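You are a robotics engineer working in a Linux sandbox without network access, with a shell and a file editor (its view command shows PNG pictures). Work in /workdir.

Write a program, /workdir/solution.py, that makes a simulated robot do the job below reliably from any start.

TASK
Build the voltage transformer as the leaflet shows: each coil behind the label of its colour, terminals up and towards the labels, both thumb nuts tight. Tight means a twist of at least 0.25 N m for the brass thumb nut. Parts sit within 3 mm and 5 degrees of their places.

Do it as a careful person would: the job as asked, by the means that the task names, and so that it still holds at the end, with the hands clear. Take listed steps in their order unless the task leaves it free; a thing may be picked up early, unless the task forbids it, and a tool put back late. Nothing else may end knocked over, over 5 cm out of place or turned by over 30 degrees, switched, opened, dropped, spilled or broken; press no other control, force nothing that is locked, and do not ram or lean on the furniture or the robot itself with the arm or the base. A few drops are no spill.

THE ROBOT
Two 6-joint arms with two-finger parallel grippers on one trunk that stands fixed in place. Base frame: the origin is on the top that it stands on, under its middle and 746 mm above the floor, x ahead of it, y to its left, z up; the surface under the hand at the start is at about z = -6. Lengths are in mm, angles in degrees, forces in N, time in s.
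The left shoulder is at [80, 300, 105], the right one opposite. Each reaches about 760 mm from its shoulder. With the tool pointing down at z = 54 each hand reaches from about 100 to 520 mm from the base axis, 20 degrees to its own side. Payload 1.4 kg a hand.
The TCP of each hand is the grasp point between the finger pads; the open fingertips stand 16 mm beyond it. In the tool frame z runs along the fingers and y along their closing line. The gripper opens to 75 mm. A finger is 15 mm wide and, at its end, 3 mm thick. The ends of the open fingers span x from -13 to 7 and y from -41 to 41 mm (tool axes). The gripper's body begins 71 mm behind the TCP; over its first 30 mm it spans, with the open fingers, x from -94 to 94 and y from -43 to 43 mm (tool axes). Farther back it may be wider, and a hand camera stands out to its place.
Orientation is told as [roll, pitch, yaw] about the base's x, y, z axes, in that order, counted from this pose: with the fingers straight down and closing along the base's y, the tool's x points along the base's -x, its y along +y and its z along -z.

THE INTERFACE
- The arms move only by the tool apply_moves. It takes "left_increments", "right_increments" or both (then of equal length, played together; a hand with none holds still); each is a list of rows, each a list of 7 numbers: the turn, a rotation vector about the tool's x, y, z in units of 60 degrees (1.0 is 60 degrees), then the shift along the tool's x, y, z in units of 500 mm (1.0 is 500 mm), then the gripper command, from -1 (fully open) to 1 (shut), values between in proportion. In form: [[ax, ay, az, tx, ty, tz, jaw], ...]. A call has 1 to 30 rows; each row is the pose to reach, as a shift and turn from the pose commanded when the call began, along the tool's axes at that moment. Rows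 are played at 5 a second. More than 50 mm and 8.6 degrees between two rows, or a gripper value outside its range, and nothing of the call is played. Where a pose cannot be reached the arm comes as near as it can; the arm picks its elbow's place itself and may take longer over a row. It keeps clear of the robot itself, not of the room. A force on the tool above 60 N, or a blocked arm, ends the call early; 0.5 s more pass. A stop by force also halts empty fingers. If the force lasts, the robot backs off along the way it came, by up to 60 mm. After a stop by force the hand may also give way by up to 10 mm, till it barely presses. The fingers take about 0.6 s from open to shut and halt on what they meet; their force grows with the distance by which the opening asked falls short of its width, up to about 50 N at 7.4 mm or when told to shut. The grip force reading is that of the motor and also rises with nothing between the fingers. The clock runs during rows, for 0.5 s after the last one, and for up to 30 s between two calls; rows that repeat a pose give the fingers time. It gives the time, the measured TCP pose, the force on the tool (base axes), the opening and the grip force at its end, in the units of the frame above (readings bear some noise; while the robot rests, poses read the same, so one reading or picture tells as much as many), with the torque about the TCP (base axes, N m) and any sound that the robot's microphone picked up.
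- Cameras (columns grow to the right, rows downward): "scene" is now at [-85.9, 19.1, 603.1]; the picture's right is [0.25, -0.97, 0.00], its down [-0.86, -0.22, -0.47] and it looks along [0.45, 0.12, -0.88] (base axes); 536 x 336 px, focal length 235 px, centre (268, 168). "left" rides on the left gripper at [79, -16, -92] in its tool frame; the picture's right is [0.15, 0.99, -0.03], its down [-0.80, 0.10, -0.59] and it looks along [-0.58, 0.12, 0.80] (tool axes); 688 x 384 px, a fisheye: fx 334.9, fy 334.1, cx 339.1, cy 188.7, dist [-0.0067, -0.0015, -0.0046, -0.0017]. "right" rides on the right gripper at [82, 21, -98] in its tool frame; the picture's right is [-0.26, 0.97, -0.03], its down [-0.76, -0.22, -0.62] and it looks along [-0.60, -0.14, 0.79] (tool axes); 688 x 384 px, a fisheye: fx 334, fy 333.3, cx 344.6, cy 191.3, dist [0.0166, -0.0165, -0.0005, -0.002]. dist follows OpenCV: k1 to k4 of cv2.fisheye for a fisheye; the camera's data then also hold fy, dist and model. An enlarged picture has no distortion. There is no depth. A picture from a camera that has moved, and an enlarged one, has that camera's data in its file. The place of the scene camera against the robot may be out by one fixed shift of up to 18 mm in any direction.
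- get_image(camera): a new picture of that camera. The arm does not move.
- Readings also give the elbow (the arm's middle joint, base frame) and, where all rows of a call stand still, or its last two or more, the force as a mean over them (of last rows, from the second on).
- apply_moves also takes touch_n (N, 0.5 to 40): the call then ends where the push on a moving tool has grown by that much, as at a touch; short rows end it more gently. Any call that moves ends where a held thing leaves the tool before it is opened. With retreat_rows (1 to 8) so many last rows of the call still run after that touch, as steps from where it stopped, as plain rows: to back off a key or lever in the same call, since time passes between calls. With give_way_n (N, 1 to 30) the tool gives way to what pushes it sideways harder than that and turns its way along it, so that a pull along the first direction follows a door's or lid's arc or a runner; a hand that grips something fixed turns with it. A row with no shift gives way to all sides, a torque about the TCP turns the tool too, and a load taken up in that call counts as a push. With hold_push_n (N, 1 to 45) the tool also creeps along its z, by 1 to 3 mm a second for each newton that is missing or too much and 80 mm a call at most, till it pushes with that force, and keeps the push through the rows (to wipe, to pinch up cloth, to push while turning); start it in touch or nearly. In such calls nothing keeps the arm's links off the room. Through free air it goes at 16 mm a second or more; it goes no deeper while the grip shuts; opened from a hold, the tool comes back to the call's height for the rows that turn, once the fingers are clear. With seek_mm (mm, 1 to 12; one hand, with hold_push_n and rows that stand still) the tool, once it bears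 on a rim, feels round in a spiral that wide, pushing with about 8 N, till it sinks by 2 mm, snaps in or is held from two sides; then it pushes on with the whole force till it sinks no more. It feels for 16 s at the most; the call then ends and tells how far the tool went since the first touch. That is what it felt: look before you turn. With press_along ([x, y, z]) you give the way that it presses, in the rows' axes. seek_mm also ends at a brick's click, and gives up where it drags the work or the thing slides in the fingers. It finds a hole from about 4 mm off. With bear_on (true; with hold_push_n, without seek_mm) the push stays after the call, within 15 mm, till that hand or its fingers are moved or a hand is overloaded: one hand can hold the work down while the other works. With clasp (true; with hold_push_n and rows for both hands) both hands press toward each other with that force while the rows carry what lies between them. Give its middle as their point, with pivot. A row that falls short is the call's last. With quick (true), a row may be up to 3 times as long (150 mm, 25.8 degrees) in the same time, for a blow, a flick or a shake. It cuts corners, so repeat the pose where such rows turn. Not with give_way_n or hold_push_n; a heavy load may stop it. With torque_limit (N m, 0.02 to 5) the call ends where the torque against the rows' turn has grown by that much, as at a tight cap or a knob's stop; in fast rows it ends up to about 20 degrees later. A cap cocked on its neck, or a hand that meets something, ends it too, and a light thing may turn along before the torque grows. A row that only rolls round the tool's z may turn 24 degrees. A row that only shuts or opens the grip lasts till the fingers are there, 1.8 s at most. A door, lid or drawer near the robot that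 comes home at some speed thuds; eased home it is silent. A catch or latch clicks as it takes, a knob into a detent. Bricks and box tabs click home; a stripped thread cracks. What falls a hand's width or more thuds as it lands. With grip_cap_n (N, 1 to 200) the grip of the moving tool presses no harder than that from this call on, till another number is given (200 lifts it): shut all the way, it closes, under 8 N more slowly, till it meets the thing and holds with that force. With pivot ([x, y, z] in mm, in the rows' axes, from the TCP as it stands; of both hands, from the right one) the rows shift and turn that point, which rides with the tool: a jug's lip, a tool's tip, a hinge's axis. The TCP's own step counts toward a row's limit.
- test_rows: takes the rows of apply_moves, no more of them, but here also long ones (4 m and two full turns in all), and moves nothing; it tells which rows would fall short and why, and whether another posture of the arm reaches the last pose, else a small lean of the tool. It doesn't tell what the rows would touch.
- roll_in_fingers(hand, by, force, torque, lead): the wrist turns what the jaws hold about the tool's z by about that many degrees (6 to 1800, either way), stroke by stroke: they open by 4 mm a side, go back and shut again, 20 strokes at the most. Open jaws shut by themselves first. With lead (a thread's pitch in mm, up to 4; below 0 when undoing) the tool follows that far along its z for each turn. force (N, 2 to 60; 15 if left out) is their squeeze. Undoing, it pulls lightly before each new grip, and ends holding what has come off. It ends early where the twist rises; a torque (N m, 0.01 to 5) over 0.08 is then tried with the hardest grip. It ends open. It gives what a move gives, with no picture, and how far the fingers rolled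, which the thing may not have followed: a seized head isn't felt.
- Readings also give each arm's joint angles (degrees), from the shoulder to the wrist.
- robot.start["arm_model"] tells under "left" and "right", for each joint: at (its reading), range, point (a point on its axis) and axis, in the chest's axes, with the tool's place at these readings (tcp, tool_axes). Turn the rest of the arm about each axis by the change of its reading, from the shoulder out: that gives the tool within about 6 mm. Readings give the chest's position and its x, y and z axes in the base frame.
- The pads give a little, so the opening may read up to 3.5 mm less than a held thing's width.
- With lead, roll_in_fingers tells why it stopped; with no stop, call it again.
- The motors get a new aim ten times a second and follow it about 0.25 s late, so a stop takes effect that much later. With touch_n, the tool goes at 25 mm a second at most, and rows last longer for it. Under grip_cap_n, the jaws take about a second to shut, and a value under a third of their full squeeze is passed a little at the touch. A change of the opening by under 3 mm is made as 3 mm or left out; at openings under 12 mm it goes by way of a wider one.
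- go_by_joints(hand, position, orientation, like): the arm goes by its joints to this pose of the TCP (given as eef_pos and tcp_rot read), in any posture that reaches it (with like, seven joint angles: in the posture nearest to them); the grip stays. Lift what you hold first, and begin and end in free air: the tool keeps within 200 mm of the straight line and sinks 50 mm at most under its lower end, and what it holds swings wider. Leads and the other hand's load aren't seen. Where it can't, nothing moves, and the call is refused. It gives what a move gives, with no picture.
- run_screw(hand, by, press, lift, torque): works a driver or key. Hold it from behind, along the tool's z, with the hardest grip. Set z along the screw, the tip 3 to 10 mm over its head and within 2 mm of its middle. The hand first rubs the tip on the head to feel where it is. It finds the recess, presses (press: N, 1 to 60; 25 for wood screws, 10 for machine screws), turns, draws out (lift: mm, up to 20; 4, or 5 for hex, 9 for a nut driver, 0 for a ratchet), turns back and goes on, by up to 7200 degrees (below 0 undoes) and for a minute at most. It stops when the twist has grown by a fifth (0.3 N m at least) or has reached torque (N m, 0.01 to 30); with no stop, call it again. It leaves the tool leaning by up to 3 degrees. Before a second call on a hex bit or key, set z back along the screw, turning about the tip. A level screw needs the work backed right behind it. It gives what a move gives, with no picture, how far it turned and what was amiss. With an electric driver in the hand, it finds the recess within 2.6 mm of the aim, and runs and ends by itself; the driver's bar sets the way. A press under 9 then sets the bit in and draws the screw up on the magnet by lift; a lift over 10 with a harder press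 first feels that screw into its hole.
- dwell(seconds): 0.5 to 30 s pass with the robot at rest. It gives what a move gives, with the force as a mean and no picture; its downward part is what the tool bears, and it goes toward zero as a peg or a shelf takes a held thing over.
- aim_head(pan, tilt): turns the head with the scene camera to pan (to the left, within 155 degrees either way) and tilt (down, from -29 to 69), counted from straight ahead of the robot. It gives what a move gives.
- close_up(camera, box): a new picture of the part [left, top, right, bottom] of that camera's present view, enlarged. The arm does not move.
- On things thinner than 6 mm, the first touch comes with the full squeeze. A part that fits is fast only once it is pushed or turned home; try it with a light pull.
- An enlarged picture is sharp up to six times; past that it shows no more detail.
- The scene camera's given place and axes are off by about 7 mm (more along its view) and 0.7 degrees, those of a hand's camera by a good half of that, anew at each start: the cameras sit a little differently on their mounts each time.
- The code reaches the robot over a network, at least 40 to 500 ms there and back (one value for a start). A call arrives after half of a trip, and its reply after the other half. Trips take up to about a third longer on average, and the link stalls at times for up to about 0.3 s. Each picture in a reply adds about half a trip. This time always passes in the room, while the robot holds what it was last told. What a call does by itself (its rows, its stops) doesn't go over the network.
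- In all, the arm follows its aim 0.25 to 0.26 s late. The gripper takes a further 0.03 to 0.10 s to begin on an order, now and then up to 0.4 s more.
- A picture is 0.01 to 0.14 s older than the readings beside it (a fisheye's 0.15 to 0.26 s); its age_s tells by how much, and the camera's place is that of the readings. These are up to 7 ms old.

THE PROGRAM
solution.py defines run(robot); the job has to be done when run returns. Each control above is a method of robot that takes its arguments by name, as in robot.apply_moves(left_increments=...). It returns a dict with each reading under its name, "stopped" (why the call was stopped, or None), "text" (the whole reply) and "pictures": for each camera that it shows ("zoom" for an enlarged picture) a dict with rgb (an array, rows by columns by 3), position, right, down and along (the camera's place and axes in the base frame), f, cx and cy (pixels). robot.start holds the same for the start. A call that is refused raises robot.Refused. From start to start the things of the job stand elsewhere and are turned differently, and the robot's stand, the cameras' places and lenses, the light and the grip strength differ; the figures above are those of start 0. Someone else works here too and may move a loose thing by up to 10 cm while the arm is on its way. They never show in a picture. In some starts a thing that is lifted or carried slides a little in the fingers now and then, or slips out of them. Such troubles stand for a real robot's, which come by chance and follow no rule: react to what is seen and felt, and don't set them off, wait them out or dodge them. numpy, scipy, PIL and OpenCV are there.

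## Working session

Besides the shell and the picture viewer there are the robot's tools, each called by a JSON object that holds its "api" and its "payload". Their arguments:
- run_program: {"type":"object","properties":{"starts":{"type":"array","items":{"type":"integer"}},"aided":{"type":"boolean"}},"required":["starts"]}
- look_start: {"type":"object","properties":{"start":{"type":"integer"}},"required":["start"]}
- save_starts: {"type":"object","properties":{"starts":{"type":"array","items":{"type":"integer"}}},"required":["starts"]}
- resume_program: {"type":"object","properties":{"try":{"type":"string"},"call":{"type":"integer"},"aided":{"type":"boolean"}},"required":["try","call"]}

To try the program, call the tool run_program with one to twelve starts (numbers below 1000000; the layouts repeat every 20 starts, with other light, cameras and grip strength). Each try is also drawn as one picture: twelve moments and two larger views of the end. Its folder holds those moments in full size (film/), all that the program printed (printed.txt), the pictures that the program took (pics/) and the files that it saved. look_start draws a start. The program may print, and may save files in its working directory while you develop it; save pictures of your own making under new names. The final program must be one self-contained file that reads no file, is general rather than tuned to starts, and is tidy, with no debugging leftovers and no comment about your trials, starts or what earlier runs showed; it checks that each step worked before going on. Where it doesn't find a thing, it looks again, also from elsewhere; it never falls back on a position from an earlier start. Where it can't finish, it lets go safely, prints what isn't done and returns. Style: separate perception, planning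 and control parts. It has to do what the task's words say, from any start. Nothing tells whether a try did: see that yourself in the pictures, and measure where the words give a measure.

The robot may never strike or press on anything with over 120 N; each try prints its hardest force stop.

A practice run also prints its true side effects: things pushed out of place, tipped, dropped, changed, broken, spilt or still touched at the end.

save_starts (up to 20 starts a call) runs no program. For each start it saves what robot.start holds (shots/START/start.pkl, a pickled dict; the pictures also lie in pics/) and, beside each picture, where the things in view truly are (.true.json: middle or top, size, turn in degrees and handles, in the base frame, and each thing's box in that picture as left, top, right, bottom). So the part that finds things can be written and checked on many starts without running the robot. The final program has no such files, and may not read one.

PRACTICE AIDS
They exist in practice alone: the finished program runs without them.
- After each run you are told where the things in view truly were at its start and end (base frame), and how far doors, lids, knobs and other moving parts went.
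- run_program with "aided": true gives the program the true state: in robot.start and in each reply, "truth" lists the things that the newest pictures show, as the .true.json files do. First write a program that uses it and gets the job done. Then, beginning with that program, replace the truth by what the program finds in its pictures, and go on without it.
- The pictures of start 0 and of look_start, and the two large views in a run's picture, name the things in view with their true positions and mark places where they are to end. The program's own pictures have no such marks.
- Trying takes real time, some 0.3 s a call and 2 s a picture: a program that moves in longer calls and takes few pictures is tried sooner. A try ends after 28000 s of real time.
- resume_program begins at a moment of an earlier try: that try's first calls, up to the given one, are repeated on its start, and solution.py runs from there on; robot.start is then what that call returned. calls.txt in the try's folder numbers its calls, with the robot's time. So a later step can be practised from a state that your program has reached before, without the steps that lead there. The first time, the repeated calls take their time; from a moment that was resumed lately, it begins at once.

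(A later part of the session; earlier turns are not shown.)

```bash
cd /workdir && cat src/g_plan.py
```

```text
# ======================================================================================
# Planning: clear paths, grips and the way of a part to its seat
# ======================================================================================

LEVERS = np.radians([450, 450, 380, 240, 180, 110])  # mm that the hand goes for a degree of each joint
FOLDED = [np.array([base, -back, back - 38.0, -20, 0, 0]) for base in (0, 20, -20) for back in (32, 24, 16)]
HOVER = STUD_TOP + 12  # height on the core at which a part is brought over the studs
APPROACH_SLACK, RELEASE_SLACK = 18.0, 9.0  # how much wider than a part the fingers open
SLIDES = {COLLAR: 54.0, RED_COIL: 44.0, BLUE_COIL: 44.0}  # how far a part may slide home by itself
LIGHT_PARTS = (COLLAR, BAR)  # these may be held off their middle
STROKE_OPENING, STROKE_STEP = 39.0, 6.0
DRAG_LENGTH = 60.0
CORE_REACH = 500.0  # how far from an arm the core may stand for parts to be brought over its studs


def distance_from_arms(pose):
    return min(norm((pose[:3, 3] - arm_root(side))[:2]) for side in SIDES)


def other(side):
    return "right" if side == "left" else "left"


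def folded_posture(world, side):
    """The posture in which the arm is out of the way, and off the walls."""
    return max(FOLDED, key=lambda joints: min(35, world.wall_gap(world.arms[side].bodies(joints, FULL_OPENING))))


class Clearance:
    """What one arm has to keep clear of, with the other arm where it is or else folded."""

    def __init__(self, world, side, but=None, folded=False):
        self.world, self.arm = world, world.arms[side]
        twin = world.arms[other(side)]
        self.obstacles = [(body, pose, 6.0) for body, pose in world.fixtures()]
        self.obstacles += [(body, pose, 18.0 if folded else 10.0) for body, pose in
                           twin.bodies(folded_posture(world, twin.side) if folded else twin.joints, twin.opening)]
        self.obstacles += [(thing.shape.body, world.pose(thing), 8.0 if thing.kind is LEAFLET else 0.0)
                           for thing in world.things if thing.place not in (None, side) and thing is not but]
        self.middles = np.array([carry(pose, body.middle) for body, pose, _ in self.obstacles])
        self.radii = np.array([body.radius + extra for body, _, extra in self.obstacles])

    def body_gap(self, body, pose, far):
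        near = norm(self.middles - carry(pose, body.middle), axis=1) < self.radii + body.radius + far
        for obstacle, where, extra in itertools.compress(self.obstacles, near):
            if body is not LINK_BODIES[0] or obstacle is not ARM_FOOT:
                far = body.gap(pose, obstacle, where, far + extra) - extra
        return far

    def gaps(self, joints, opening, far, in_transit=False):
        """Each link's distance from all else, then the arm's from the walls. The fingers may be at
        the table, except in transit."""
        bodies = self.arm.bodies(joints, opening)
        load = self.world.held_by(self.arm.side)
        if in_transit and load:
            bodies.append((load.shape.body, bodies[-1][1] @ load.local))
        gaps = np.array([self.body_gap(body, pose, far) for body, pose in bodies], float)
        for index, (body, pose) in enumerate(bodies[3:], 3):
            gaps[index] = body.gap(pose, *bodies[0], gaps[index])
            if in_transit or body is self.arm.palm:
                lowest = (body.points @ pose[2, :3]).min() + pose[2, 3]
                gaps[index] = min(gaps[index], lowest - self.world.table_height)
        return np.r_[gaps, min(far, self.world.wall_gap(bodies))]


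def plan_path(world, side, goal, opening, margin=22.0):
    """Joint postures that lead the arm to the goal in straight, clear legs, or None."""
    clearance, start = Clearance(world, side), world.arms[side].joints
    end_gaps = [(end, clearance.gaps(end, opening, margin + 2, True)) for end in (start, goal)]

    def spare(joints):
        needed = np.min([gaps - 1.5 + 0.1 * norm((joints - end) * LEVERS) for end, gaps in end_gaps], axis=0)
        needed[0] = min(needed[0], margin / 3)
        needed[-1] = min(gaps[-1] for _, gaps in end_gaps) - 6
        return (clearance.gaps(joints, opening, margin + 25, True) - np.minimum(needed, margin)).min()

    def is_clear(a, b):
        length, gone = norm((b - a) * LEVERS), 6.0
        while gone < length:
            room = spare(a + (b - a) * gone / length)
            if room < 0:
                return False
            gone += 10 + room
        return True

    if is_clear(start, goal):
        return [goal]
    random = np.random.default_rng(0)
    for count, scatter in ((40, 0.5), (120, 1.0)):
        shares = np.clip(random.uniform(-0.3, 1.3, (count, 1)) + random.normal(0, 0.2, (count, 6)), 0, 1)
        vias = start + (goal - start) * shares + scatter * random.normal(
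            (0, -16, -8, -4, 0, 0), (10, 14, 16, 12, 8, 8), (count, 6))
        vias = np.clip(vias, JOINT_LOW + 6, JOINT_HIGH - 6)
        nodes = np.array([start, goal, *(via for via in vias if spare(via) >= 0)])
        lengths = norm((nodes[:, None] - nodes) * LEVERS, axis=2) ** 1.15 + 1
        checked = set()
        while len(checked) < 8 * count:
            onward = dijkstra(lengths, indices=1, return_predecessors=True)[1]
            if onward[0] < 0:
                break
            route = [0]
            while route[-1] != 1:
                leg = route[-1], onward[route[-1]]
                if leg not in checked and not is_clear(*nodes[list(leg)]):
                    lengths[leg] = lengths[leg[::-1]] = np.inf
                checked.add(leg)
                if lengths[leg] == np.inf:
                    break
                route.append(leg[1])
            else:
                return list(nodes[route[1:]])
    return None


@dataclass(frozen=True, eq=False)
class Grip:
    pose: np.ndarray  # of the tool, in the part's frame
    width: float
    cost: float = 0.0


def grips_of(kind, rest=np.eye(4), slanting=False):
    """The ways to hold a part that lies so: fingers on two sides, tilted about their closing line.
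    In a slanting grip that line isn't level, which gets a part out of a tight corner."""
    corners = kind.shape.body.points
    corners = carry(rest, corners[corners[:, 2] <= COIL_HEIGHT])
    low, high = corners.min(axis=0), corners.max(axis=0)
    foot = inverse(rest) @ shift(*(low + high)[:2] / 2)
    spots = np.mgrid[-30:8:0.5, -14:17:0.5].reshape(2, -1).T
    sides = ConvexHull(PAD).equations
    pad = np.insert(spots[(spots @ sides[:, :2].T + sides[:, 2] <= 0.2).all(axis=1)], 1, 0, axis=1)
    grips = []
    for yaw in range(0, 360 // kind.symmetry if abs(rest[2, 2]) > 0.5 else 360, 90):
        length, width = (high - low)[[1, 0] if yaw % 180 else [0, 1]]
        steepest = min(18.0, math.degrees((high[2] - 5) / (width + APPROACH_SLACK / 2)))
        if not 20 < width < FULL_OPENING - 12 or (slanting and steepest < 6):
            continue
        for slant, tilt, aside in itertools.product(both(steepest) if slanting else (0,),
                                                    range(-48, 67, 12 if slanting else 6),
                                                    (0, *both(0.28 * length)) if kind in LIGHT_PARTS else (0,)):
            lean = turn(slant * X) @ turn(-tilt * Y) @ DOWN
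            points = carry(lean, pad)
            height = max(1.5 + abs(lean[2, 1]) * (width + APPROACH_SLACK) / 2, high[2] - 22) - points[:, 2].min()
            x, y, _ = points[points[:, 2] + height < high[2]].mean(axis=0)
            grips.append(Grip(foot @ turn(yaw * Z) @ shift(aside - x, -y, height) @ lean, width,
                              (tilt / 50) ** 2 + abs(aside) / 30))
    return grips


def lowest(points, poses):
    """For each pose, the height of the lowest of the points."""
    return (poses[..., 2, :3] @ points.T).min(axis=-1) + poses[..., 2, 3]


def backed_off(tools, share=1.0, rise=None):
    """The tool poses at a share of their way out: straight up by a rise, else up and along the fingers."""
    tools = np.array(tools)
    tools[..., :3, 3] += share * (48 * unit(Z - tools[..., :3, 2]) if rise is None else rise * Z)
    return tools


def room_at(arm, tools):
    """How many degrees the arm's joints have to spare at the tool poses."""
    return joint_room(arm.motors_for(arm.joints_for(tools)))


def free_radius(world, part, spots):
    """How far each spot on the table is from its edge and from all things but the part."""
    radius = -world.overhang(spots)
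    for body, pose in world.fixtures() + [(thing.shape.body, world.pose(thing))
                                          for thing in world.lying() if thing is not part]:
        local = carry(inverse(pose), np.c_[spots, np.full(len(spots), world.table_height + 5)])
        radius = np.minimum(radius, norm(local - np.clip(local, body.low, body.high), axis=1))
    return radius


def spread_out(points, merit, spacing, count):
    """The best of the points, no two of them nearer than the spacing."""
    chosen, merit = [], np.array(merit, float)
    while len(chosen) < count and merit.max(initial=-np.inf) > -np.inf:
        chosen.append(points[merit.argmax()])
        merit[norm(points - chosen[-1], axis=1) < spacing] = -np.inf
    return chosen


def free_spots(world, part, count):
    """Places on the table where the part can be set down."""
    spots = np.mgrid[80:560:20, -420:421:20].reshape(2, -1).T
    radius = np.minimum(free_radius(world, part, spots), 130)
    merit = np.where(radius > part.shape.body.radius + 20, radius - 0.1 * np.abs(spots[:, 1]), -np.inf)
    return spread_out(spots, merit, 65, count)


def vantages(world, point, count):
    """Postures in which a free hand's camera sees the point, from directions well apart."""
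    cameras = shift(*point) @ np.array([
        turn(yaw * Z) @ turn(lean * Y) @ shift(z=distance) @ DOWN @ turn(roll * Z)
        for yaw, lean, distance, roll in itertools.product(range(0, 360, 30), (25, 45, 65), (220, 320, 450),
                                                           range(0, 360, 30))])
    options = [(norm(camera[:3, 3] - point) / 200 - min(room, 20) / 20, side, camera)
               for side, arm in world.arms.items() if not world.held_by(side)
               for camera, room in zip(cameras, room_at(arm, cameras @ inverse(arm.mount))) if room > 3]
    clearances = {side: Clearance(world, side, folded=True) for side in SIDES}
    chosen, sights = [], []
    for _, side, camera in sorted(options, key=lambda option: option[0]):
        if len(chosen) < count and all(angle_between(camera[:3, 2], sight) > 45 for sight in sights):
            clearance = clearances[side]
            joints = clearance.arm.joints_for(camera @ inverse(clearance.arm.mount))
            if (clearance.gaps(joints, FULL_OPENING, 40, True)[1:].min() >= 30
                    and not any(solid.hides(carry(inverse(pose), [point]), carry(inverse(pose), camera[:3, 3]), 0)
                                for body, pose, _ in clearance.obstacles for solid in body.solids)):
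                chosen.append((side, joints))
                sights.append(camera[:3, 2])
    return chosen


@dataclass
class Hold:
    """An arm holding a part at one pose."""
    side: str
    grip: Grip
    pose: np.ndarray
    rise: float  # how far the way out leads straight up, or None on the table
    is_seat: bool
    short_by: float  # how far above a seat the fingers have to let go

    @property
    def tool(self):
        return self.pose @ shift(z=self.short_by) @ self.grip.pose


def likeness(failures, side, tools):
    """What it costs that tool poses resemble those of failed attempts, each of them (side, tool)."""
    cost = np.zeros(len(tools))
    for failed_side, failed in failures:
        if failed_side == side:
            apart = norm(tools[:, :3, 3] - failed[:3, 3], axis=1) / 50
            turned = norm(tools[:, :3, :3] - failed[:3, :3], axis=(1, 2)) / 0.4
            cost += np.exp(-apart ** 2) * (0.5 + np.exp(-turned ** 2))
    return cost


class Router:
    """Finds how a part gets to its seat, set down and taken anew on the way where need be."""

    REGRIP_COST = 5.0

    def __init__(self, world, part, seat, failures):
        self.world, self.part, self.failures = world, part, failures
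        self.clearances = {side: Clearance(world, side, part, folded=True) for side in SIDES}
        self.rests = part.kind.rests if part.tumbled else part.kind.rests[:1]
        self.hands = [(side, grip) for rest in self.rests for slanting in (False, True)
                      for grip in grips_of(part.kind, rest, slanting) for side in SIDES]
        if part.place in SIDES:
            self.hands.append((part.place, Grip(inverse(part.local), world.arms[part.place].opening + 2)))
        self.rises = {0: HOVER - seat[2, 3]}  # at the stations on the core, the way up past the studs
        if part.place == "core":
            self.rises[1] = HOVER - part.local[2, 3]
        self.ways = np.array([turn(yaw * Z) for yaw in np.arange(0, 360, 360 / part.kind.symmetry)])
        self.stations, self.short_by = [], {}
        self.costs = np.zeros((0, len(self.hands), len(self.ways)))
        self.add_stations([world.pose(world.core) @ seat])
        self.add_stations([world.pose(part)])
        if part.place in SIDES:
            self.costs[1] = np.inf
            if part.loose:
                self.costs[0, -1] = np.inf

    def add_stations(self, poses):
        """Rates each hand, grip and way round at these poses of the part by the joints' room."""
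        rise = self.rises.get(len(self.stations))
        costs = np.full((len(poses), *self.costs.shape[1:]), np.inf)
        for index, (side, grip) in enumerate(self.hands):
            tools = np.reshape(poses, (-1, 1, 4, 4)) @ (self.ways @ grip.pose)
            pads = np.vstack([np.insert(PAD, 1, y, axis=1) for y in both((grip.width + APPROACH_SLACK) / 2)])
            fair = (lowest(pads, tools) > self.world.table_height + 0.5) & (tools[..., 2, 2] < -0.3)
            fair &= np.abs(tools[..., 2, 1]) < (0.5 if self.stations else 0.1)
            tools = tools[fair]
            room = room_at(self.world.arms[side], np.array([tools, backed_off(tools, 1, rise)])).min(axis=0)
            cost = grip.cost / 2 + 4 * np.exp(-room.clip(0) / 5) + 6 * np.abs(tools[:, 2, 1])
            costs[:, index][fair] = np.where(room > 1.5, cost + likeness(self.failures, side, tools), np.inf)
        self.stations += poses
        self.costs = np.concatenate([self.costs, costs])

    def add_free_spots(self):
        self.add_stations([self.world.on_table(*spot, yaw) @ rest
                           for spot in free_spots(self.world, self.part, 12 if self.part.tumbled else 24)
                           for rest in self.rests
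                           for yaw in range(0, 360 // self.part.kind.symmetry if abs(rest[2, 2]) > 0.5 else 360, 30)])

    def check(self, station, hand, way):
        """Adds what obstacles cost to one rating."""
        side, grip = self.hands[hand]
        clearance = self.clearances[side]
        tool = self.stations[station] @ self.ways[way] @ grip.pose
        rise, slack = self.rises.get(station), APPROACH_SLACK if station else RELEASE_SLACK
        gap, short_by, cost = 20.0, np.inf, 0.0
        for share in (1, 0.5, 0) if rise is None else np.linspace(1, 0, pieces(rise, 6) + 1):
            pose = backed_off(tool, share, rise) if share else shift(z=2 if station else 4) @ tool
            here = clearance.gaps(clearance.arm.joints_for(pose), grip.width + slack, gap).min()
            if not station and here < 8 and short_by <= SLIDES.get(self.part.kind, 0):
                break
            gap, short_by = here, 0 if station else share * rise
            if gap < 2:
                cost = np.inf
                break
        self.short_by[station, hand, way] = short_by
        self.costs[station, hand, way] += cost + short_by / 15 + 4 * math.exp(-max(gap, 0) / 5)

    def hold(self, station, hand, way):
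        return Hold(*self.hands[hand], self.stations[station] @ self.ways[way], self.rises.get(station),
                    station == 0, self.short_by[station, hand, way])

    def cheapest(self):
        """The best route by the present ratings, as (station, hand, way) in order."""
        best = self.costs.min(axis=2)
        holding, links = best[0], []
        for _ in range(3):
            lying = best[1:] + holding
            via = best[1:] + lying.min(axis=1, keepdims=True) + self.REGRIP_COST
            links.append((np.where(via.min(axis=0) < holding, 1 + via.argmin(axis=0), 0), lying.argmin(axis=1)))
            holding = np.minimum(holding, via.min(axis=0))
        hand = len(self.hands) - 1 if self.part.place in SIDES else np.argmin(best[1] + holding)
        route = [] if self.part.place in SIDES else [(1, hand)]
        for next_station, next_hand in reversed(links):
            station = next_station[hand]
            if station:
                route += [(station, hand), (station, next_hand[station - 1])]
                hand = route[-1][1]
        return [(*stop, self.costs[stop].argmin()) for stop in route + [(0, hand)]]

    def next_hold(self, is_allowed):
        """The first hold of the best route that begins with an allowed one, or None."""
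        while True:
            route = self.cheapest()
            cost = sum(self.costs[stop] for stop in route)
            unchecked = [stop for stop in route if stop not in self.short_by]
            if cost > self.REGRIP_COST and len(self.stations) == 2:
                self.add_free_spots()
            elif cost == np.inf:
                return None
            elif unchecked:
                self.check(*min(unchecked))
            elif is_allowed(self.hold(*route[0])):
                trace("route", self.part.kind.name, round(cost, 1), len(self.short_by), [(self.hands[h][0], self.stations[s][:2, 3].round(), round(angle_between(self.hands[h][1].pose[:3, 0], Z) - 90), round(self.costs[s, h, w], 1), round(self.short_by[s, h, w]), round(angle_between(self.hands[h][1].pose[:3, 1], Z) - 90)) for s, h, w in route])
                return self.hold(*route[0])
            else:
                self.costs[route[0]] = np.inf

    def is_beyond_reach(self):
        return np.isinf(self.costs[1]).all()

    def resting_place(self):
        """A hold in which the held part can be set down."""
        self.add_free_spots()
        while self.costs[1:, -1].min() < np.inf:
            station, way = np.unravel_index(self.costs[1:, -1].argmin(), self.costs[1:, -1].shape)
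            stop = station + 1, len(self.hands) - 1, way
            if stop in self.short_by:
                return self.hold(*stop)
            self.check(*stop)
        raise Setback(f"there is no place for the {self.part.kind.name}")


def longest_run(flags):
    """The indices of the longest unbroken row of true flags round a circle."""
    breaks = np.flatnonzero(~np.r_[False, flags, flags, False])
    best = np.diff(breaks).argmax()
    return np.arange(breaks[best], breaks[best + 1] - 1) % len(flags)


def plan_stroke(world, nut, seat, failures):
    """How to turn a nut on its stud: (side, grip at the stroke's middle, half its angle), or None."""
    ways = np.array([turn(yaw * Z) for yaw in np.arange(0, 360, STROKE_STEP)])
    rises = np.array([shift(z=height) for height in (0, THREAD_LENGTH, THREAD_LENGTH + 20)])
    clearances = {side: Clearance(world, side, nut, folded=True) for side in SIDES}
    options = []
    for side, grip in itertools.product(SIDES, grips_of(NUT)):
        grips = shift(z=2) @ ways @ grip.pose
        tools = world.pose(world.core) @ seat @ grips
        fair = room_at(world.arms[side], rises[:, None] @ tools).min(axis=0) > 3
        cost = 40 * grip.cost + 20 * likeness(failures, side, tools).max()
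        options.append((min(180, STROKE_STEP * len(longest_run(fair))) - cost, cost, side, grips, tools, fair))
    best, stroke = -np.inf, None
    for hope, cost, side, grips, tools, fair in sorted(options, key=lambda option: -option[0]):
        if hope > best:
            fair[fair] = [(clearances[side].gaps(joints, STROKE_OPENING, 8) > (6, 6, 6, 5, 2.5, 6)).all()
                          for joints in world.arms[side].joints_for(tools[fair])]
            run = longest_run(fair)
            half = min(90, STROKE_STEP * ((len(run) - 1) // 2))
            if half > 0 and 2 * half - cost > best:
                best, stroke = 2 * half - cost, (side, grips[run[len(run) // 2]], half)
    return stroke


@functools.lru_cache(maxsize=None)
def hooks(height):
    """Tool poses that put a flat side of the shut fingertips behind a part of that height, whose
    far side is at the origin and faces +x; and what each costs for being tight or shallow."""
    points = np.vstack([solid.ribs(1.0) for solid in finger_body(0).solids])
    tools, costs = [], []
    for tilt, roll, ease in itertools.product(range(-30, 64, 3), range(0, 360, 90), (1.0, 0.5, 0.0)):
        lean = turn(-tilt * Y) @ turn(roll * Z) @ DOWN
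        fingers = carry(lean, points)
        z = np.interp(ease, (0, 1), (0.65 * height, max(2.5, 0.3 * height))) - fingers[:, 2].min()
        beside = fingers[fingers[:, 2] + z < height]
        tools.append(shift(1 + 6 * ease - beside[:, 0].min(), -beside[:, 1].mean(), z) @ lean)
        costs.append(3 * (1 - ease) + (tilt / 50) ** 2 + (0 if roll % 180 else 2))
    return np.array(tools), np.array(costs)


def drag_holds(world, thing, pull):
    """Tool poses in which a hand can draw the thing that way, and their costs. The bare core is
    held by the top of a limb, which is as wide as the yoke."""
    pose = world.pose(thing)
    if thing is world.core:
        return np.array([pose @ shift(x, 0, LIMB_TOP - YOKE_HEIGHT) @ turn(yaw * Z) @ grip.pose
                         for grip in grips_of(YOKE) for x in both(LIMB_X) for yaw in range(0, 360, 90)]), 0.0
    frame = world.on_table(*carry(pose, thing.shape.body.middle)[:2], heading(-pull))
    outline = carry(inverse(frame) @ pose, thing.shape.body.points)
    tools, costs = hooks(round(outline[:, 2].max()))
    return frame @ shift(outline[np.abs(outline[:, 1]) < 25, 0].max()) @ tools, costs


def plan_drags(world, thing, failures):
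    """Ways to draw a thing towards the middle of the arms' range, the best first: (side, tool pose, shift)."""
    outline, is_core = carry(world.pose(thing), thing.shape.body.points[::3]), thing is world.core
    options = []
    for (side, arm), slant in itertools.product(world.arms.items(), range(-60, 61, 6)):
        pull = DRAG_LENGTH * turn((heading((300, 150 * SIDES[side], 0) - outline.mean(axis=0)) + slant) * Z)[:3, 0]
        lane = free_radius(world, thing, np.vstack([outline + k * pull / 3 for k in (1, 2, 3)])[:, :2]).min()
        tools, costs = drag_holds(world, thing, pull)
        rooms = room_at(arm, np.array([tools, backed_off(tools), shift(*pull) @ tools])).min(axis=0)
        costs = (costs + 4 * np.exp(-rooms.clip(0) / 5) + likeness(failures, side, tools)
                 + 4 * math.exp(-max(lane, 0) / 15) + abs(slant) / 40)
        fair = (rooms > 0.8) & (lane > 3) & (lowest(arm.palm.points, tools) > world.table_height + 4)
        options += [(cost, side, tool, pull) for cost, tool in zip(costs[fair], tools[fair])]
    clearances = {side: Clearance(world, side, None if is_core else thing, folded=True) for side in SIDES}
    opening = LIMB_WIDTH + APPROACH_SLACK if is_core else 0
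    options.sort(key=lambda option: option[0])
    for upper_arm, (_, side, tool, pull) in itertools.product((4, -2, -8, -12), options):
        poses = [tool, backed_off(tool)] + [shift(*k * pull / 2) @ tool for k in (1, 2) if not is_core]
        if all((clearances[side].gaps(joints, opening, 8) > (upper_arm, 4, 4, 4, 3, 4)).all()
               for joints in world.arms[side].joints_for(np.array(poses))):
            yield side, tool, pull
```

```bash
cd /workdir && cat src/i_job.py; cat exp/ed.py; cat mk.sh; cat exp/trace.py
```

```text
# ======================================================================================
# Control: the steps of the job
# ======================================================================================

SQUEEZE = {COLLAR: 30.0, RED_COIL: 35.0, BLUE_COIL: 35.0}  # N; the other parts take the hardest grip
ATTEMPTS = 12
HEAD_AIMS = ((0, 58), (40, 55), (-40, 55))


class Fitter:
    def __init__(self, robot):
        self.robot = robot
        self.world = World(robot.start)
        self.eyes = Eyes(robot, self.world)
        aims = {side: arm.motors for side, arm in self.world.arms.items()}
        self.arms = {side: Arm(robot, self.world, side, aims) for side in SIDES}
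        self.trying, self.failures = [], []  # each as (side, tool pose)

    def use(self, side):
        """The arm, with the other one out of its way."""
        self.arms[other(side)].fold()
        return self.arms[side]

    # Looking round

    def take_bearings(self, side, count=2):
        """Measures the nearest things in the hand camera's view, which tells where the arm is."""
        things = sorted((thing for thing in self.world.lying() if thing.kind is not LEAFLET),
                        key=lambda thing: norm(self.eyes.seen_by(side, thing)()[:3, 3]) / thing.shape.body.radius ** 0.5)
        for thing in things:
            if count and self.eyes.follow(thing, side):
                count -= 1

    def look_round(self, fallen):
        for pan, tilt in HEAD_AIMS:
            if self.world.lost():
                self.eyes.aim_head(pan, tilt)
                self.eyes.search("scene", fallen)
        self.eyes.aim_head(*HEAD_AIMS[0])

    def views_of(self, point, count):
        """Takes a hand's camera to one view of the point after another, and tells which hand's."""
        for side, joints in vantages(self.world, point, count):
            with contextlib.suppress(NoPath):
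                arm = self.use(side)
                arm.opening = FULL_OPENING
                arm.travel(joints)
                self.take_bearings(side, 1)
                yield side

    def find(self, thing):
        world, eyes = self.world, self.eyes
        fallen = thing is not world.core
        self.look_round(fallen)
        if thing.place:
            middle = carry(world.pose(thing), thing.shape.body.middle)
            for side in self.views_of(middle + thing.shape.body.radius * Z, 2 * fallen):
                if eyes.identify_at(thing, side, middle[:2], fallen):
                    break
            return
        for spot in eyes.blind_spots(thing):
            for side in self.views_of(spot, 2):
                eyes.search(side, fallen)
                if thing.place:
                    return
        raise Setback(f"the {thing.kind.name} is nowhere to be seen")

    def find_on_core(self, part, seat):
        """Looks for a part that was lost over its seat at all heights of the limb or stud."""
        world = self.world
        if part.last_seen is None:
            return False
        last = inverse(world.pose(world.core) @ seat) @ part.last_seen
        if norm(last[:2, 3]) > 20:
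            return False
        quarter = 90 * round(heading(last[:3, 0]) / 90)
        top = carry(world.pose(world.core) @ seat, (STUD_TOP - seat[2, 3] + 2) * Z)
        for side in itertools.chain(SIDES, self.views_of(top, 3)):
            for height in np.arange(0, STUD_TOP - seat[2, 3] + 6, 12):
                part.place, part.local = "core", seat @ shift(z=height) @ turn(quarter * Z)
                if self.eyes.compare(part, side):
                    return True
                part.place = None
        return False

    def take_stock(self):
        """Folds the arms and checks that all things are still where they were."""
        for arm in self.arms.values():
            arm.fold()
        for thing in self.world.lying():
            if thing.kind is not LEAFLET and self.eyes.follow(thing, "scene") is False:
                self.world.lose(thing)

    def survey(self):
        """Finds what the arms have to keep clear of, before they move."""
        self.eyes.search("scene")
        self.eyes.survey_table()
        if not self.world.leaflet.place:
            self.look_round(False)
        self.eyes.aim_head(*HEAD_AIMS[0])
        for side in SIDES:
            self.eyes.measure_mount(side)
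            self.take_bearings(side)

    def leave_start(self):
        """Folds the arms. A hand that is close to the leaflet first slides out along it."""
        world = self.world
        for side, arm in self.arms.items():
            tool = arm.state.tool
            if world.leaflet.place and arm.state.palm.gap(tool, LEAFLET.shape.body, world.pose(world.leaflet), 50) < 50:
                along = world.pose(world.leaflet)[:3, 0]
                arm.glide(shift(*110 * along * np.sign(along @ (arm_root(side) - tool[:3, 3]))) @ tool, 15, 0)
            arm.fold()

    def get_ready(self):
        """Finds the things and learns the errors of both arms; tells on which side the red label is."""
        world = self.world
        world.place_walls()
        self.leave_start()
        self.look_round(False)
        world.place_walls()
        if not world.core.place:
            self.find(world.core)
        for side, arm in self.arms.items():
            toward = np.clip(heading(world.pose(world.core)[:3, 3] - arm_root(side)), -50, 50)
            for wrist in ((-15, 20, 35), (-25, -20, -35)):
                joints = np.array([toward, -15, 0, *wrist])
                with contextlib.suppress(NoPath):
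                    if Clearance(world, side).gaps(joints, FULL_OPENING, 20, True).min() > 10:
                        arm.travel(joints)
                        self.take_bearings(side)
                        if world.lost():
                            self.eyes.search(side)
            arm.fold()
        return self.read_labels()

    def read_labels(self):
        """1 if the red label is at the core's +x end, else -1."""
        world = self.world
        for camera in itertools.chain(["scene"], self.views_of(carry(world.pose(world.core), (0, LABEL_YS[0], 20)), 4)):
            self.eyes.follow(world.core, camera)
            if abs(world.red_side) >= 8:
                return np.sign(world.red_side)
        raise Setback("the labels can't be seen")

    # Taking and setting down

    def see_lying(self, thing, camera, sure=True):
        """Checks that the thing is where it was; tells whether the camera can see it."""
        seen = self.eyes.compare(thing, camera) if thing.place == "core" else self.eyes.follow(thing, camera)
        if seen is False:
            self.world.lose(thing)
            raise Setback(f"the {thing.kind.name} isn't where it was")
        if seen is None and sure:
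            raise Setback(f"the {camera} camera can't see the {thing.kind.name}")
        return bool(seen)

    def see_held(self, part):
        part.loose = not any(self.eyes.inspect(part, part.place, play=play) for play in (1, 3))
        if part.loose:
            raise Setback(f"it can't be seen how the {part.kind.name} sits in the fingers")

    def approach(self, thing, side, grip, opening, rise=None):
        """Takes the open hand, by sight, to where its way in to the grip on the thing begins."""
        arm = self.use(side)
        arm.lead, arm.opening = np.zeros(6), min(opening, FULL_OPENING)
        for short_by in (70, 0):
            arm.travel(arm.state.joints_for(backed_off(self.world.pose(thing) @ grip, 1, rise)), short_by)
            self.see_lying(thing, side, not short_by)
        arm.learn_lead()
        return arm

    def close_in(self, thing, arm, grip, rise=None):
        for share in (0.2,) if rise is None else (0.7, 0.4, 0.15):
            arm.settle(backed_off(self.world.pose(thing) @ grip, share, rise), 3.0)
            self.see_lying(thing, arm.side, False)
        arm.settle(self.world.pose(thing) @ grip)

    def pick(self, part, hold):
        grip = inverse(self.world.pose(part)) @ hold.pose @ hold.grip.pose
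        arm = self.approach(part, hold.side, grip, hold.grip.width + APPROACH_SLACK, hold.rise)
        with arm.excursion():
            self.close_in(part, arm, grip, hold.rise)
            arm.grasp(hold.grip.width, SQUEEZE.get(part.kind, HARDEST))
            part.place, part.local = arm.side, inverse(hold.grip.pose)
            arm.glide(shift(z=10) @ arm.state.tool, 4, 0)
        arm.learn_lead()
        self.see_held(part)

    def set_down(self, part, hold):
        world, arm = self.world, self.use(hold.side)
        arm.travel(arm.state.joints_for(backed_off(hold.pose @ inverse(part.local))))
        arm.learn_lead()
        self.take_bearings(arm.side, 1)
        self.eyes.inspect(part, arm.side)
        tool = hold.pose @ inverse(part.local)
        with arm.excursion():
            arm.settle(shift(z=8) @ tool, 2.5)
            arm.glide(shift(z=-2.5) @ tool, 3)
            world.lay(part, world.pose(part), 3.0)
            arm.open(hold.grip.width + APPROACH_SLACK)
            arm.lead = np.zeros(6)
        self.see_lying(part, arm.side, False)

    def drag(self, thing):
        """Draws a thing that is out of reach over the table: the core by a limb, a part from behind."""
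        world = self.world
        for side, tool, pull in itertools.islice(plan_drags(world, thing, self.failures), 150):
            if all(map(self.use(side).reaches, (tool, shift(*pull) @ tool))):
                break
        else:
            raise Setback(f"no hand gets at the {thing.kind.name}")
        trace("drag", side, tool[:3, 3], pull, world.arms[side].joints_for(tool))
        self.trying = [(side, tool)]
        opening = LIMB_WIDTH + APPROACH_SLACK if thing is world.core else 0
        grip = inverse(world.pose(thing)) @ tool
        arm = self.approach(thing, side, grip, opening)
        self.close_in(thing, arm, grip)
        tool = world.pose(thing) @ grip
        try:
            if opening:
                arm.grasp(LIMB_WIDTH, HARDEST)
            for share in np.linspace(0, 1, 7)[1:]:
                arm.glide(shift(*share * pull) @ tool, 4)
                trace("dragging", arm.lag(), arm.reading[side + "_wrist_force"])
                if not opening:
                    arm.learn_lead(0.5)
        finally:
            world.lay(thing, arm.state.tool @ inverse(grip), 8.0)
            if opening:
                arm.glide(arm.state.tool)
                arm.open(opening)
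            arm.glide(backed_off(arm.state.tool, 1.6, None if opening else 25))
        self.see_lying(thing, side)

    # Fitting

    def tool_over(self, part, seat, height):
        return self.world.pose(self.world.core) @ shift(z=height) @ seat @ inverse(part.local)

    def bring_over(self, part, seat):
        """Takes the held part over the studs. Where it hides the core from the hand, the head checks both."""
        arm, core, height = self.use(part.place), self.world.core, HOVER - seat[2, 3]
        for short_by in (60, 0):
            arm.travel(arm.state.joints_for(self.tool_over(part, seat, height)), short_by)
            arm.learn_lead()
            self.see_held(part)
            if not self.see_lying(core, arm.side, False):
                self.see_lying(core, "scene", False)
                self.eyes.follow(part, "scene")
        arm.settle(self.tool_over(part, seat, height), 4.0)

    def steer(self, part, seat, height, bearing):
        """Moves the held part to that height over the seat; gives the twist by which it is then off the seat."""
        arm = self.arms[part.place]
        arm.glide(self.tool_over(part, seat, height), 2 if bearing else 8)
        arm.learn_lead(0.6, bearing)
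        if not self.eyes.compare(part, arm.side):
            self.see_held(part)
            self.see_lying(self.world.core, arm.side, bearing)
        off = self.world.off_seat(part, seat)
        trace("lower", off, "goal %.1f" % height, "lag", arm.lag(), arm.reading[arm.side + "_wrist_force"])
        return off

    def line_up(self, part, seat, mouth):
        """Brings the part just over the mouth, the height at which it meets the limb or stud."""
        off = self.world.off_seat(part, seat)
        for tries in range(14):
            miss = norm(off[3:5]) + (0 if part.kind is NUT else 0.4 * abs(off[2]))
            if off[5] < mouth + 4 and (miss < 0.45 + 0.12 * tries or off[5] < mouth + 0.8):
                return
            off = self.steer(part, seat, mouth + max(2, 0.3 * (off[5] - mouth)), False)
        raise Setback(f"the {part.kind.name} can't be lined up")

    def enter(self, part, seat, mouth):
        """Gets the part past the mouth. New landings vary the distance, which the camera tells least well."""
        sight = -unit(inverse(self.eyes.seen_by(part.place, part)())[:2, 3])
        for landing in range(7):
            aim = seat @ shift(*1.8 * math.sin(2.4 * landing) * sight)
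            self.line_up(part, aim, mouth)
            height = mouth
            for _ in range(4):
                height = self.steer(part, aim, min(height, mouth) - 3.5, True)[5]
                if height < mouth - 3:
                    return
            self.steer(part, aim, mouth + 6, False)
        raise Setback(f"the {part.kind.name} doesn't go on")

    def sink(self, part, seat, end):
        """Slides the part down to about that height over its seat."""
        height, stalls = self.world.off_seat(part, seat)[5], 0
        while height > end + 2 + min(stalls, 3):
            last, height = height, self.steer(part, seat, max(end - 1.5, height - 8) - stalls, True)[5]
            stalls = stalls + 1 if height > last - 1 else 0
            if stalls > 5:
                raise Setback(f"the {part.kind.name} sticks")

    def put_on(self, part, hold):
        world, arm = self.world, self.arms[hold.side]
        seat = inverse(world.pose(world.core)) @ hold.pose
        self.bring_over(part, seat)
        rest = THREAD_LENGTH if part.kind is NUT else 0.0
        with arm.excursion():
            self.enter(part, seat, (LIMB_TOP if part.kind in SLIDES else STUD_TOP) - seat[2, 3])
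            self.sink(part, seat, max(rest, hold.short_by))
            part.place, part.local = "core", shift(z=rest) @ seat
            arm.open(hold.grip.width + RELEASE_SLACK)
            arm.lead = np.zeros(6)
            seen = self.eyes.compare(part, arm.side)
            trace("seated", part.kind.name, seen, world.off_seat(part, seat))
            if not seen:
                world.lose(part)

    def screw_down(self, nut, seat):
        stroke = plan_stroke(self.world, nut, seat, self.failures)
        if stroke is None:
            raise Setback("no hand can turn the thumb nut")
        side, grip, half_stroke = stroke
        trace("stroke", side, half_stroke, angle_between(grip[:3, 0], Z) - 90)
        arm = self.use(side)
        wrench = Wrench(arm, nut, seat, grip, half_stroke)
        self.trying = [(side, wrench.tool(0))]
        arm.lead, arm.opening = np.zeros(6), STROKE_OPENING
        arm.travel(arm.state.joints_for(shift(z=20) @ wrench.tool(0)))
        self.see_lying(self.world.core, side, False)
        with arm.excursion():
            arm.settle(wrench.tool(0), 2.0)
            self.eyes.compare(nut, side)
            free_turn = 360 * (wrench.height / THREAD_PITCH + 0.5)
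            for turned in np.arange(0, free_turn + 1500, 2 * half_stroke):
                wrench.swing_back()
                self.eyes.compare(nut, side)
                trace("screw", self.world.off_seat(nut, seat)[3:], arm.lag())
                if wrench.height > 0.45 and turned < free_turn:
                    wrench.spin()
                elif wrench.tighten() and wrench.height < 2:
                    wrench.sweep(0)
                    return
        raise Setback("the thumb nut doesn't get tight")

    def is_seated(self, part, seat):
        if part.place != "core":
            return False
        off = inverse(seat) @ part.local
        highest = 2.5 + (THREAD_LENGTH if part.kind is NUT else 0)
        return norm(off[:2, 3]) < 2.5 and -2.5 < off[2, 3] < highest and angle_between(off[:3, 2], Z) < 5

    def advance(self, part, seat):
        """Does the next thing that brings the part nearer to being fitted."""
        world = self.world
        self.trying = []
        if not world.core.place:
            self.find(world.core)
        elif not part.place:
            if not self.find_on_core(part, seat):
                self.find(part)
        elif self.is_seated(part, seat):
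            if part.kind is NUT:
                self.screw_down(part, seat)
            world.fasten(part, seat)
        elif world.core.shape is CORE.shape and part.place == "table" and distance_from_arms(world.pose(world.core)) > CORE_REACH:
            self.drag(world.core)
        else:
            self.move_on(part, seat)

    def move_on(self, part, seat):
        """Does the first leg of the part's route to its seat."""
        router = Router(self.world, part, seat, self.failures)
        hold = router.next_hold(lambda hold: self.use(hold.side).reaches(hold.tool))
        if hold is None:
            if part.place == "table" and router.is_beyond_reach():
                return self.drag(part)
            raise Setback(f"the {part.kind.name} has no way to its seat")
        self.trying = [(hold.side, hold.pose @ hold.grip.pose)]
        if part.place not in SIDES:
            self.pick(part, hold)
        elif hold.is_seat:
            self.put_on(part, hold)
        else:
            self.set_down(part, hold)

    def fit(self, part, seat):
        world = self.world
        checkpoint(self, "fit", part.kind, seat)
        self.take_stock()
        if part.place and world.lost():
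            self.eyes.search("scene")
        for _ in range(12):
            self.advance(part, seat)
            if part not in world.things:
                return
        raise Setback("it gets no further")

    def persist(self, task, step, *arguments):
        """Does a step, anew after each setback."""
        self.failures = []
        for _ in range(ATTEMPTS):
            self.trying = []
            try:
                return step(*arguments)
            except (Setback, self.robot.Refused) as setback:
                print(f"Setback in {task}: {setback}")
                self.failures += self.trying
        raise Setback(f"{task} failed")

    def build(self):
        world = self.world
        self.survey()
        red = self.persist("getting ready", self.get_ready)
        for step in STEPS:
            seats = [(kind, shift(red * x, 0, z)) for kind, x, z in step]
            for kind, seat in sorted(seats, key=lambda item: -distance_from_arms(world.pose(world.core) @ item[1])):
                part = min((thing for thing in world.things if thing.kind is kind), key=lambda thing: not thing.place)
                self.persist(f"fitting the {kind.name}", self.fit, part, seat)

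    def stand_clear(self):
        """Sets down what the hands still hold and takes them out of the way."""
        for side, arm in self.arms.items():
            part = self.world.held_by(side)
            try:
                if part:
                    self.set_down(part, Router(self.world, part, np.eye(4), []).resting_place())
                arm.fold()
            except (Setback, self.robot.Refused) as setback:
                print(f"The {side} hand isn't clear: {setback}")


def run(robot):
    fitter = Fitter(robot)
    try:
        fitter.build()
        print("The transformer is built and both thumb nuts are tight.")
    except (Setback, robot.Refused) as setback:
        left = ", ".join(thing.kind.name for thing in fitter.world.things if thing.kind not in (LEAFLET, CORE))
        print(f"Stopped, as {setback}. Not fitted: {left}.")
    finally:
        fitter.stand_clear()
def sub(name,old,new,count=1):
    import glob
    p=glob.glob(f'/workdir/src/{name}*.py')[0];s=open(p).read()
    assert s.count(old)>=1 and (count==0 or s.count(old)==count),(name,s.count(old),old[:80])
    open(p,'w').write(s.replace(old,new))
def between(name,start,end,new):
    import glob
    p=glob.glob(f'/workdir/src/{name}*.py')[0];s=open(p).read()
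    assert s.count(start)==1,(name,s.count(start),start)
    a=s.index(start);b=len(s) if end is None else s.index(end,a+len(start))
    open(p,'w').write(s[:a]+new+s[b:])
#!/bin/bash
cd /workdir; cat src/*.py exp/trace.py "$@" > solution.py; python3 -m py_compile solution.py


# ---- development only ----
import pickle, time, os
np.set_printoptions(precision=2,suppress=True,linewidth=200,legacy="1.25")
_N=[0];_T0=time.time();_DIR=['.']
def trace(tag,*a):
    if tag in('follow','inspect','identify'):
        thing,camera,view,fit,screens,expected=a
        _N[0]+=1
        tr=Tracker(view,thing.shape,screens)
        print(f'  [{_N[0]}] {tag} {thing.kind.name} {camera} sup {fit.support:.2f} n {fit.count} col {tr.colour_share(fit.pose,thing.kind.colour):.2f} d',to_twist(inverse(expected)@fit.pose))
        im=view.rgb.astype(np.uint8)[...,::-1].copy()
        for u,v in tr.expect(fit.pose)[0]: cv2.circle(im,(int(u*16),int(v*16)),18,(255,0,255),-1,cv2.LINE_AA,4)
        cv2.putText(im,f'{_N[0]} {tag} {thing.kind.name} {fit.support:.2f}',(4,40),0,.7,(0,255,255),2)
        cv2.imwrite(f'{_DIR[0]}/v{_N[0]:03d}.jpg',im,[1,80])
    elif tag=='miss': print('      miss',a[0],'chi %.0f'%a[1])
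    elif tag=='votes': print('      votes',np.array(a[0]))
    else: print(f'{time.time()-_T0:.0f}s',tag,*a)

import io, base64, zlib
class _Counted:
    def __init__(s,r): s._r=r; s.start=r.start; s.Refused=r.Refused
    def __getattr__(s,n):
        f=getattr(s._r,n)
        def g(**k):
            _CALLS[0]+=1
            r=f(**k)
            if n=='apply_moves':
                odd=[l for l in r['text'].split('\n') if not l.startswith(('time_s','left_','right_','chest','head','pictures','truth','truly','left joints allow','right joints allow','hardest press','stops so far'))]
                if odd: print('NOTE',_CALLS[0],' | '.join(odd)[:400])
            return r
        return g
_CALLS=[0]
def _names():
    d={k:v for k,v in globals().items() if isinstance(v,(type,Kind,Body)) and getattr(v,'__module__','')==Kind.__module__}
    d.update({k+'.shape':v.shape for k,v in list(d.items()) if isinstance(v,Kind)})
    return d
def checkpoint(f,name,*extra):
    ids={id(v):k for k,v in _names().items()}; ids[id(f.robot)]='robot'
    class P(pickle.Pickler):
        def persistent_id(s,o):
            if isinstance(o,np.ndarray) and o.ndim==3 and o.size>100000: return 'big'
            return ids.get(id(o))
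    b=io.BytesIO();P(b,0+1).dump((f,*extra))
    open(f'cp_{_CALLS[0]:03d}_{name}.bin','wb').write(base64.b64encode(zlib.compress(b.getvalue())))
def restore(robot,blob):
    d=_names();d['robot']=robot;d['big']=None
    class U(pickle.Unpickler):
        def persistent_load(s,k): return d[k]
    return U(io.BytesIO(zlib.decompress(base64.b64decode(blob)))).load()
def quiet(): print(' '*2600+'.')
_run=run
def run(robot):
    try: _run(_Counted(robot))
    except Exception:
        import traceback; traceback.print_exc(file=__import__('sys').stdout); quiet(); print('EXCEPTION')
    else: quiet()
```

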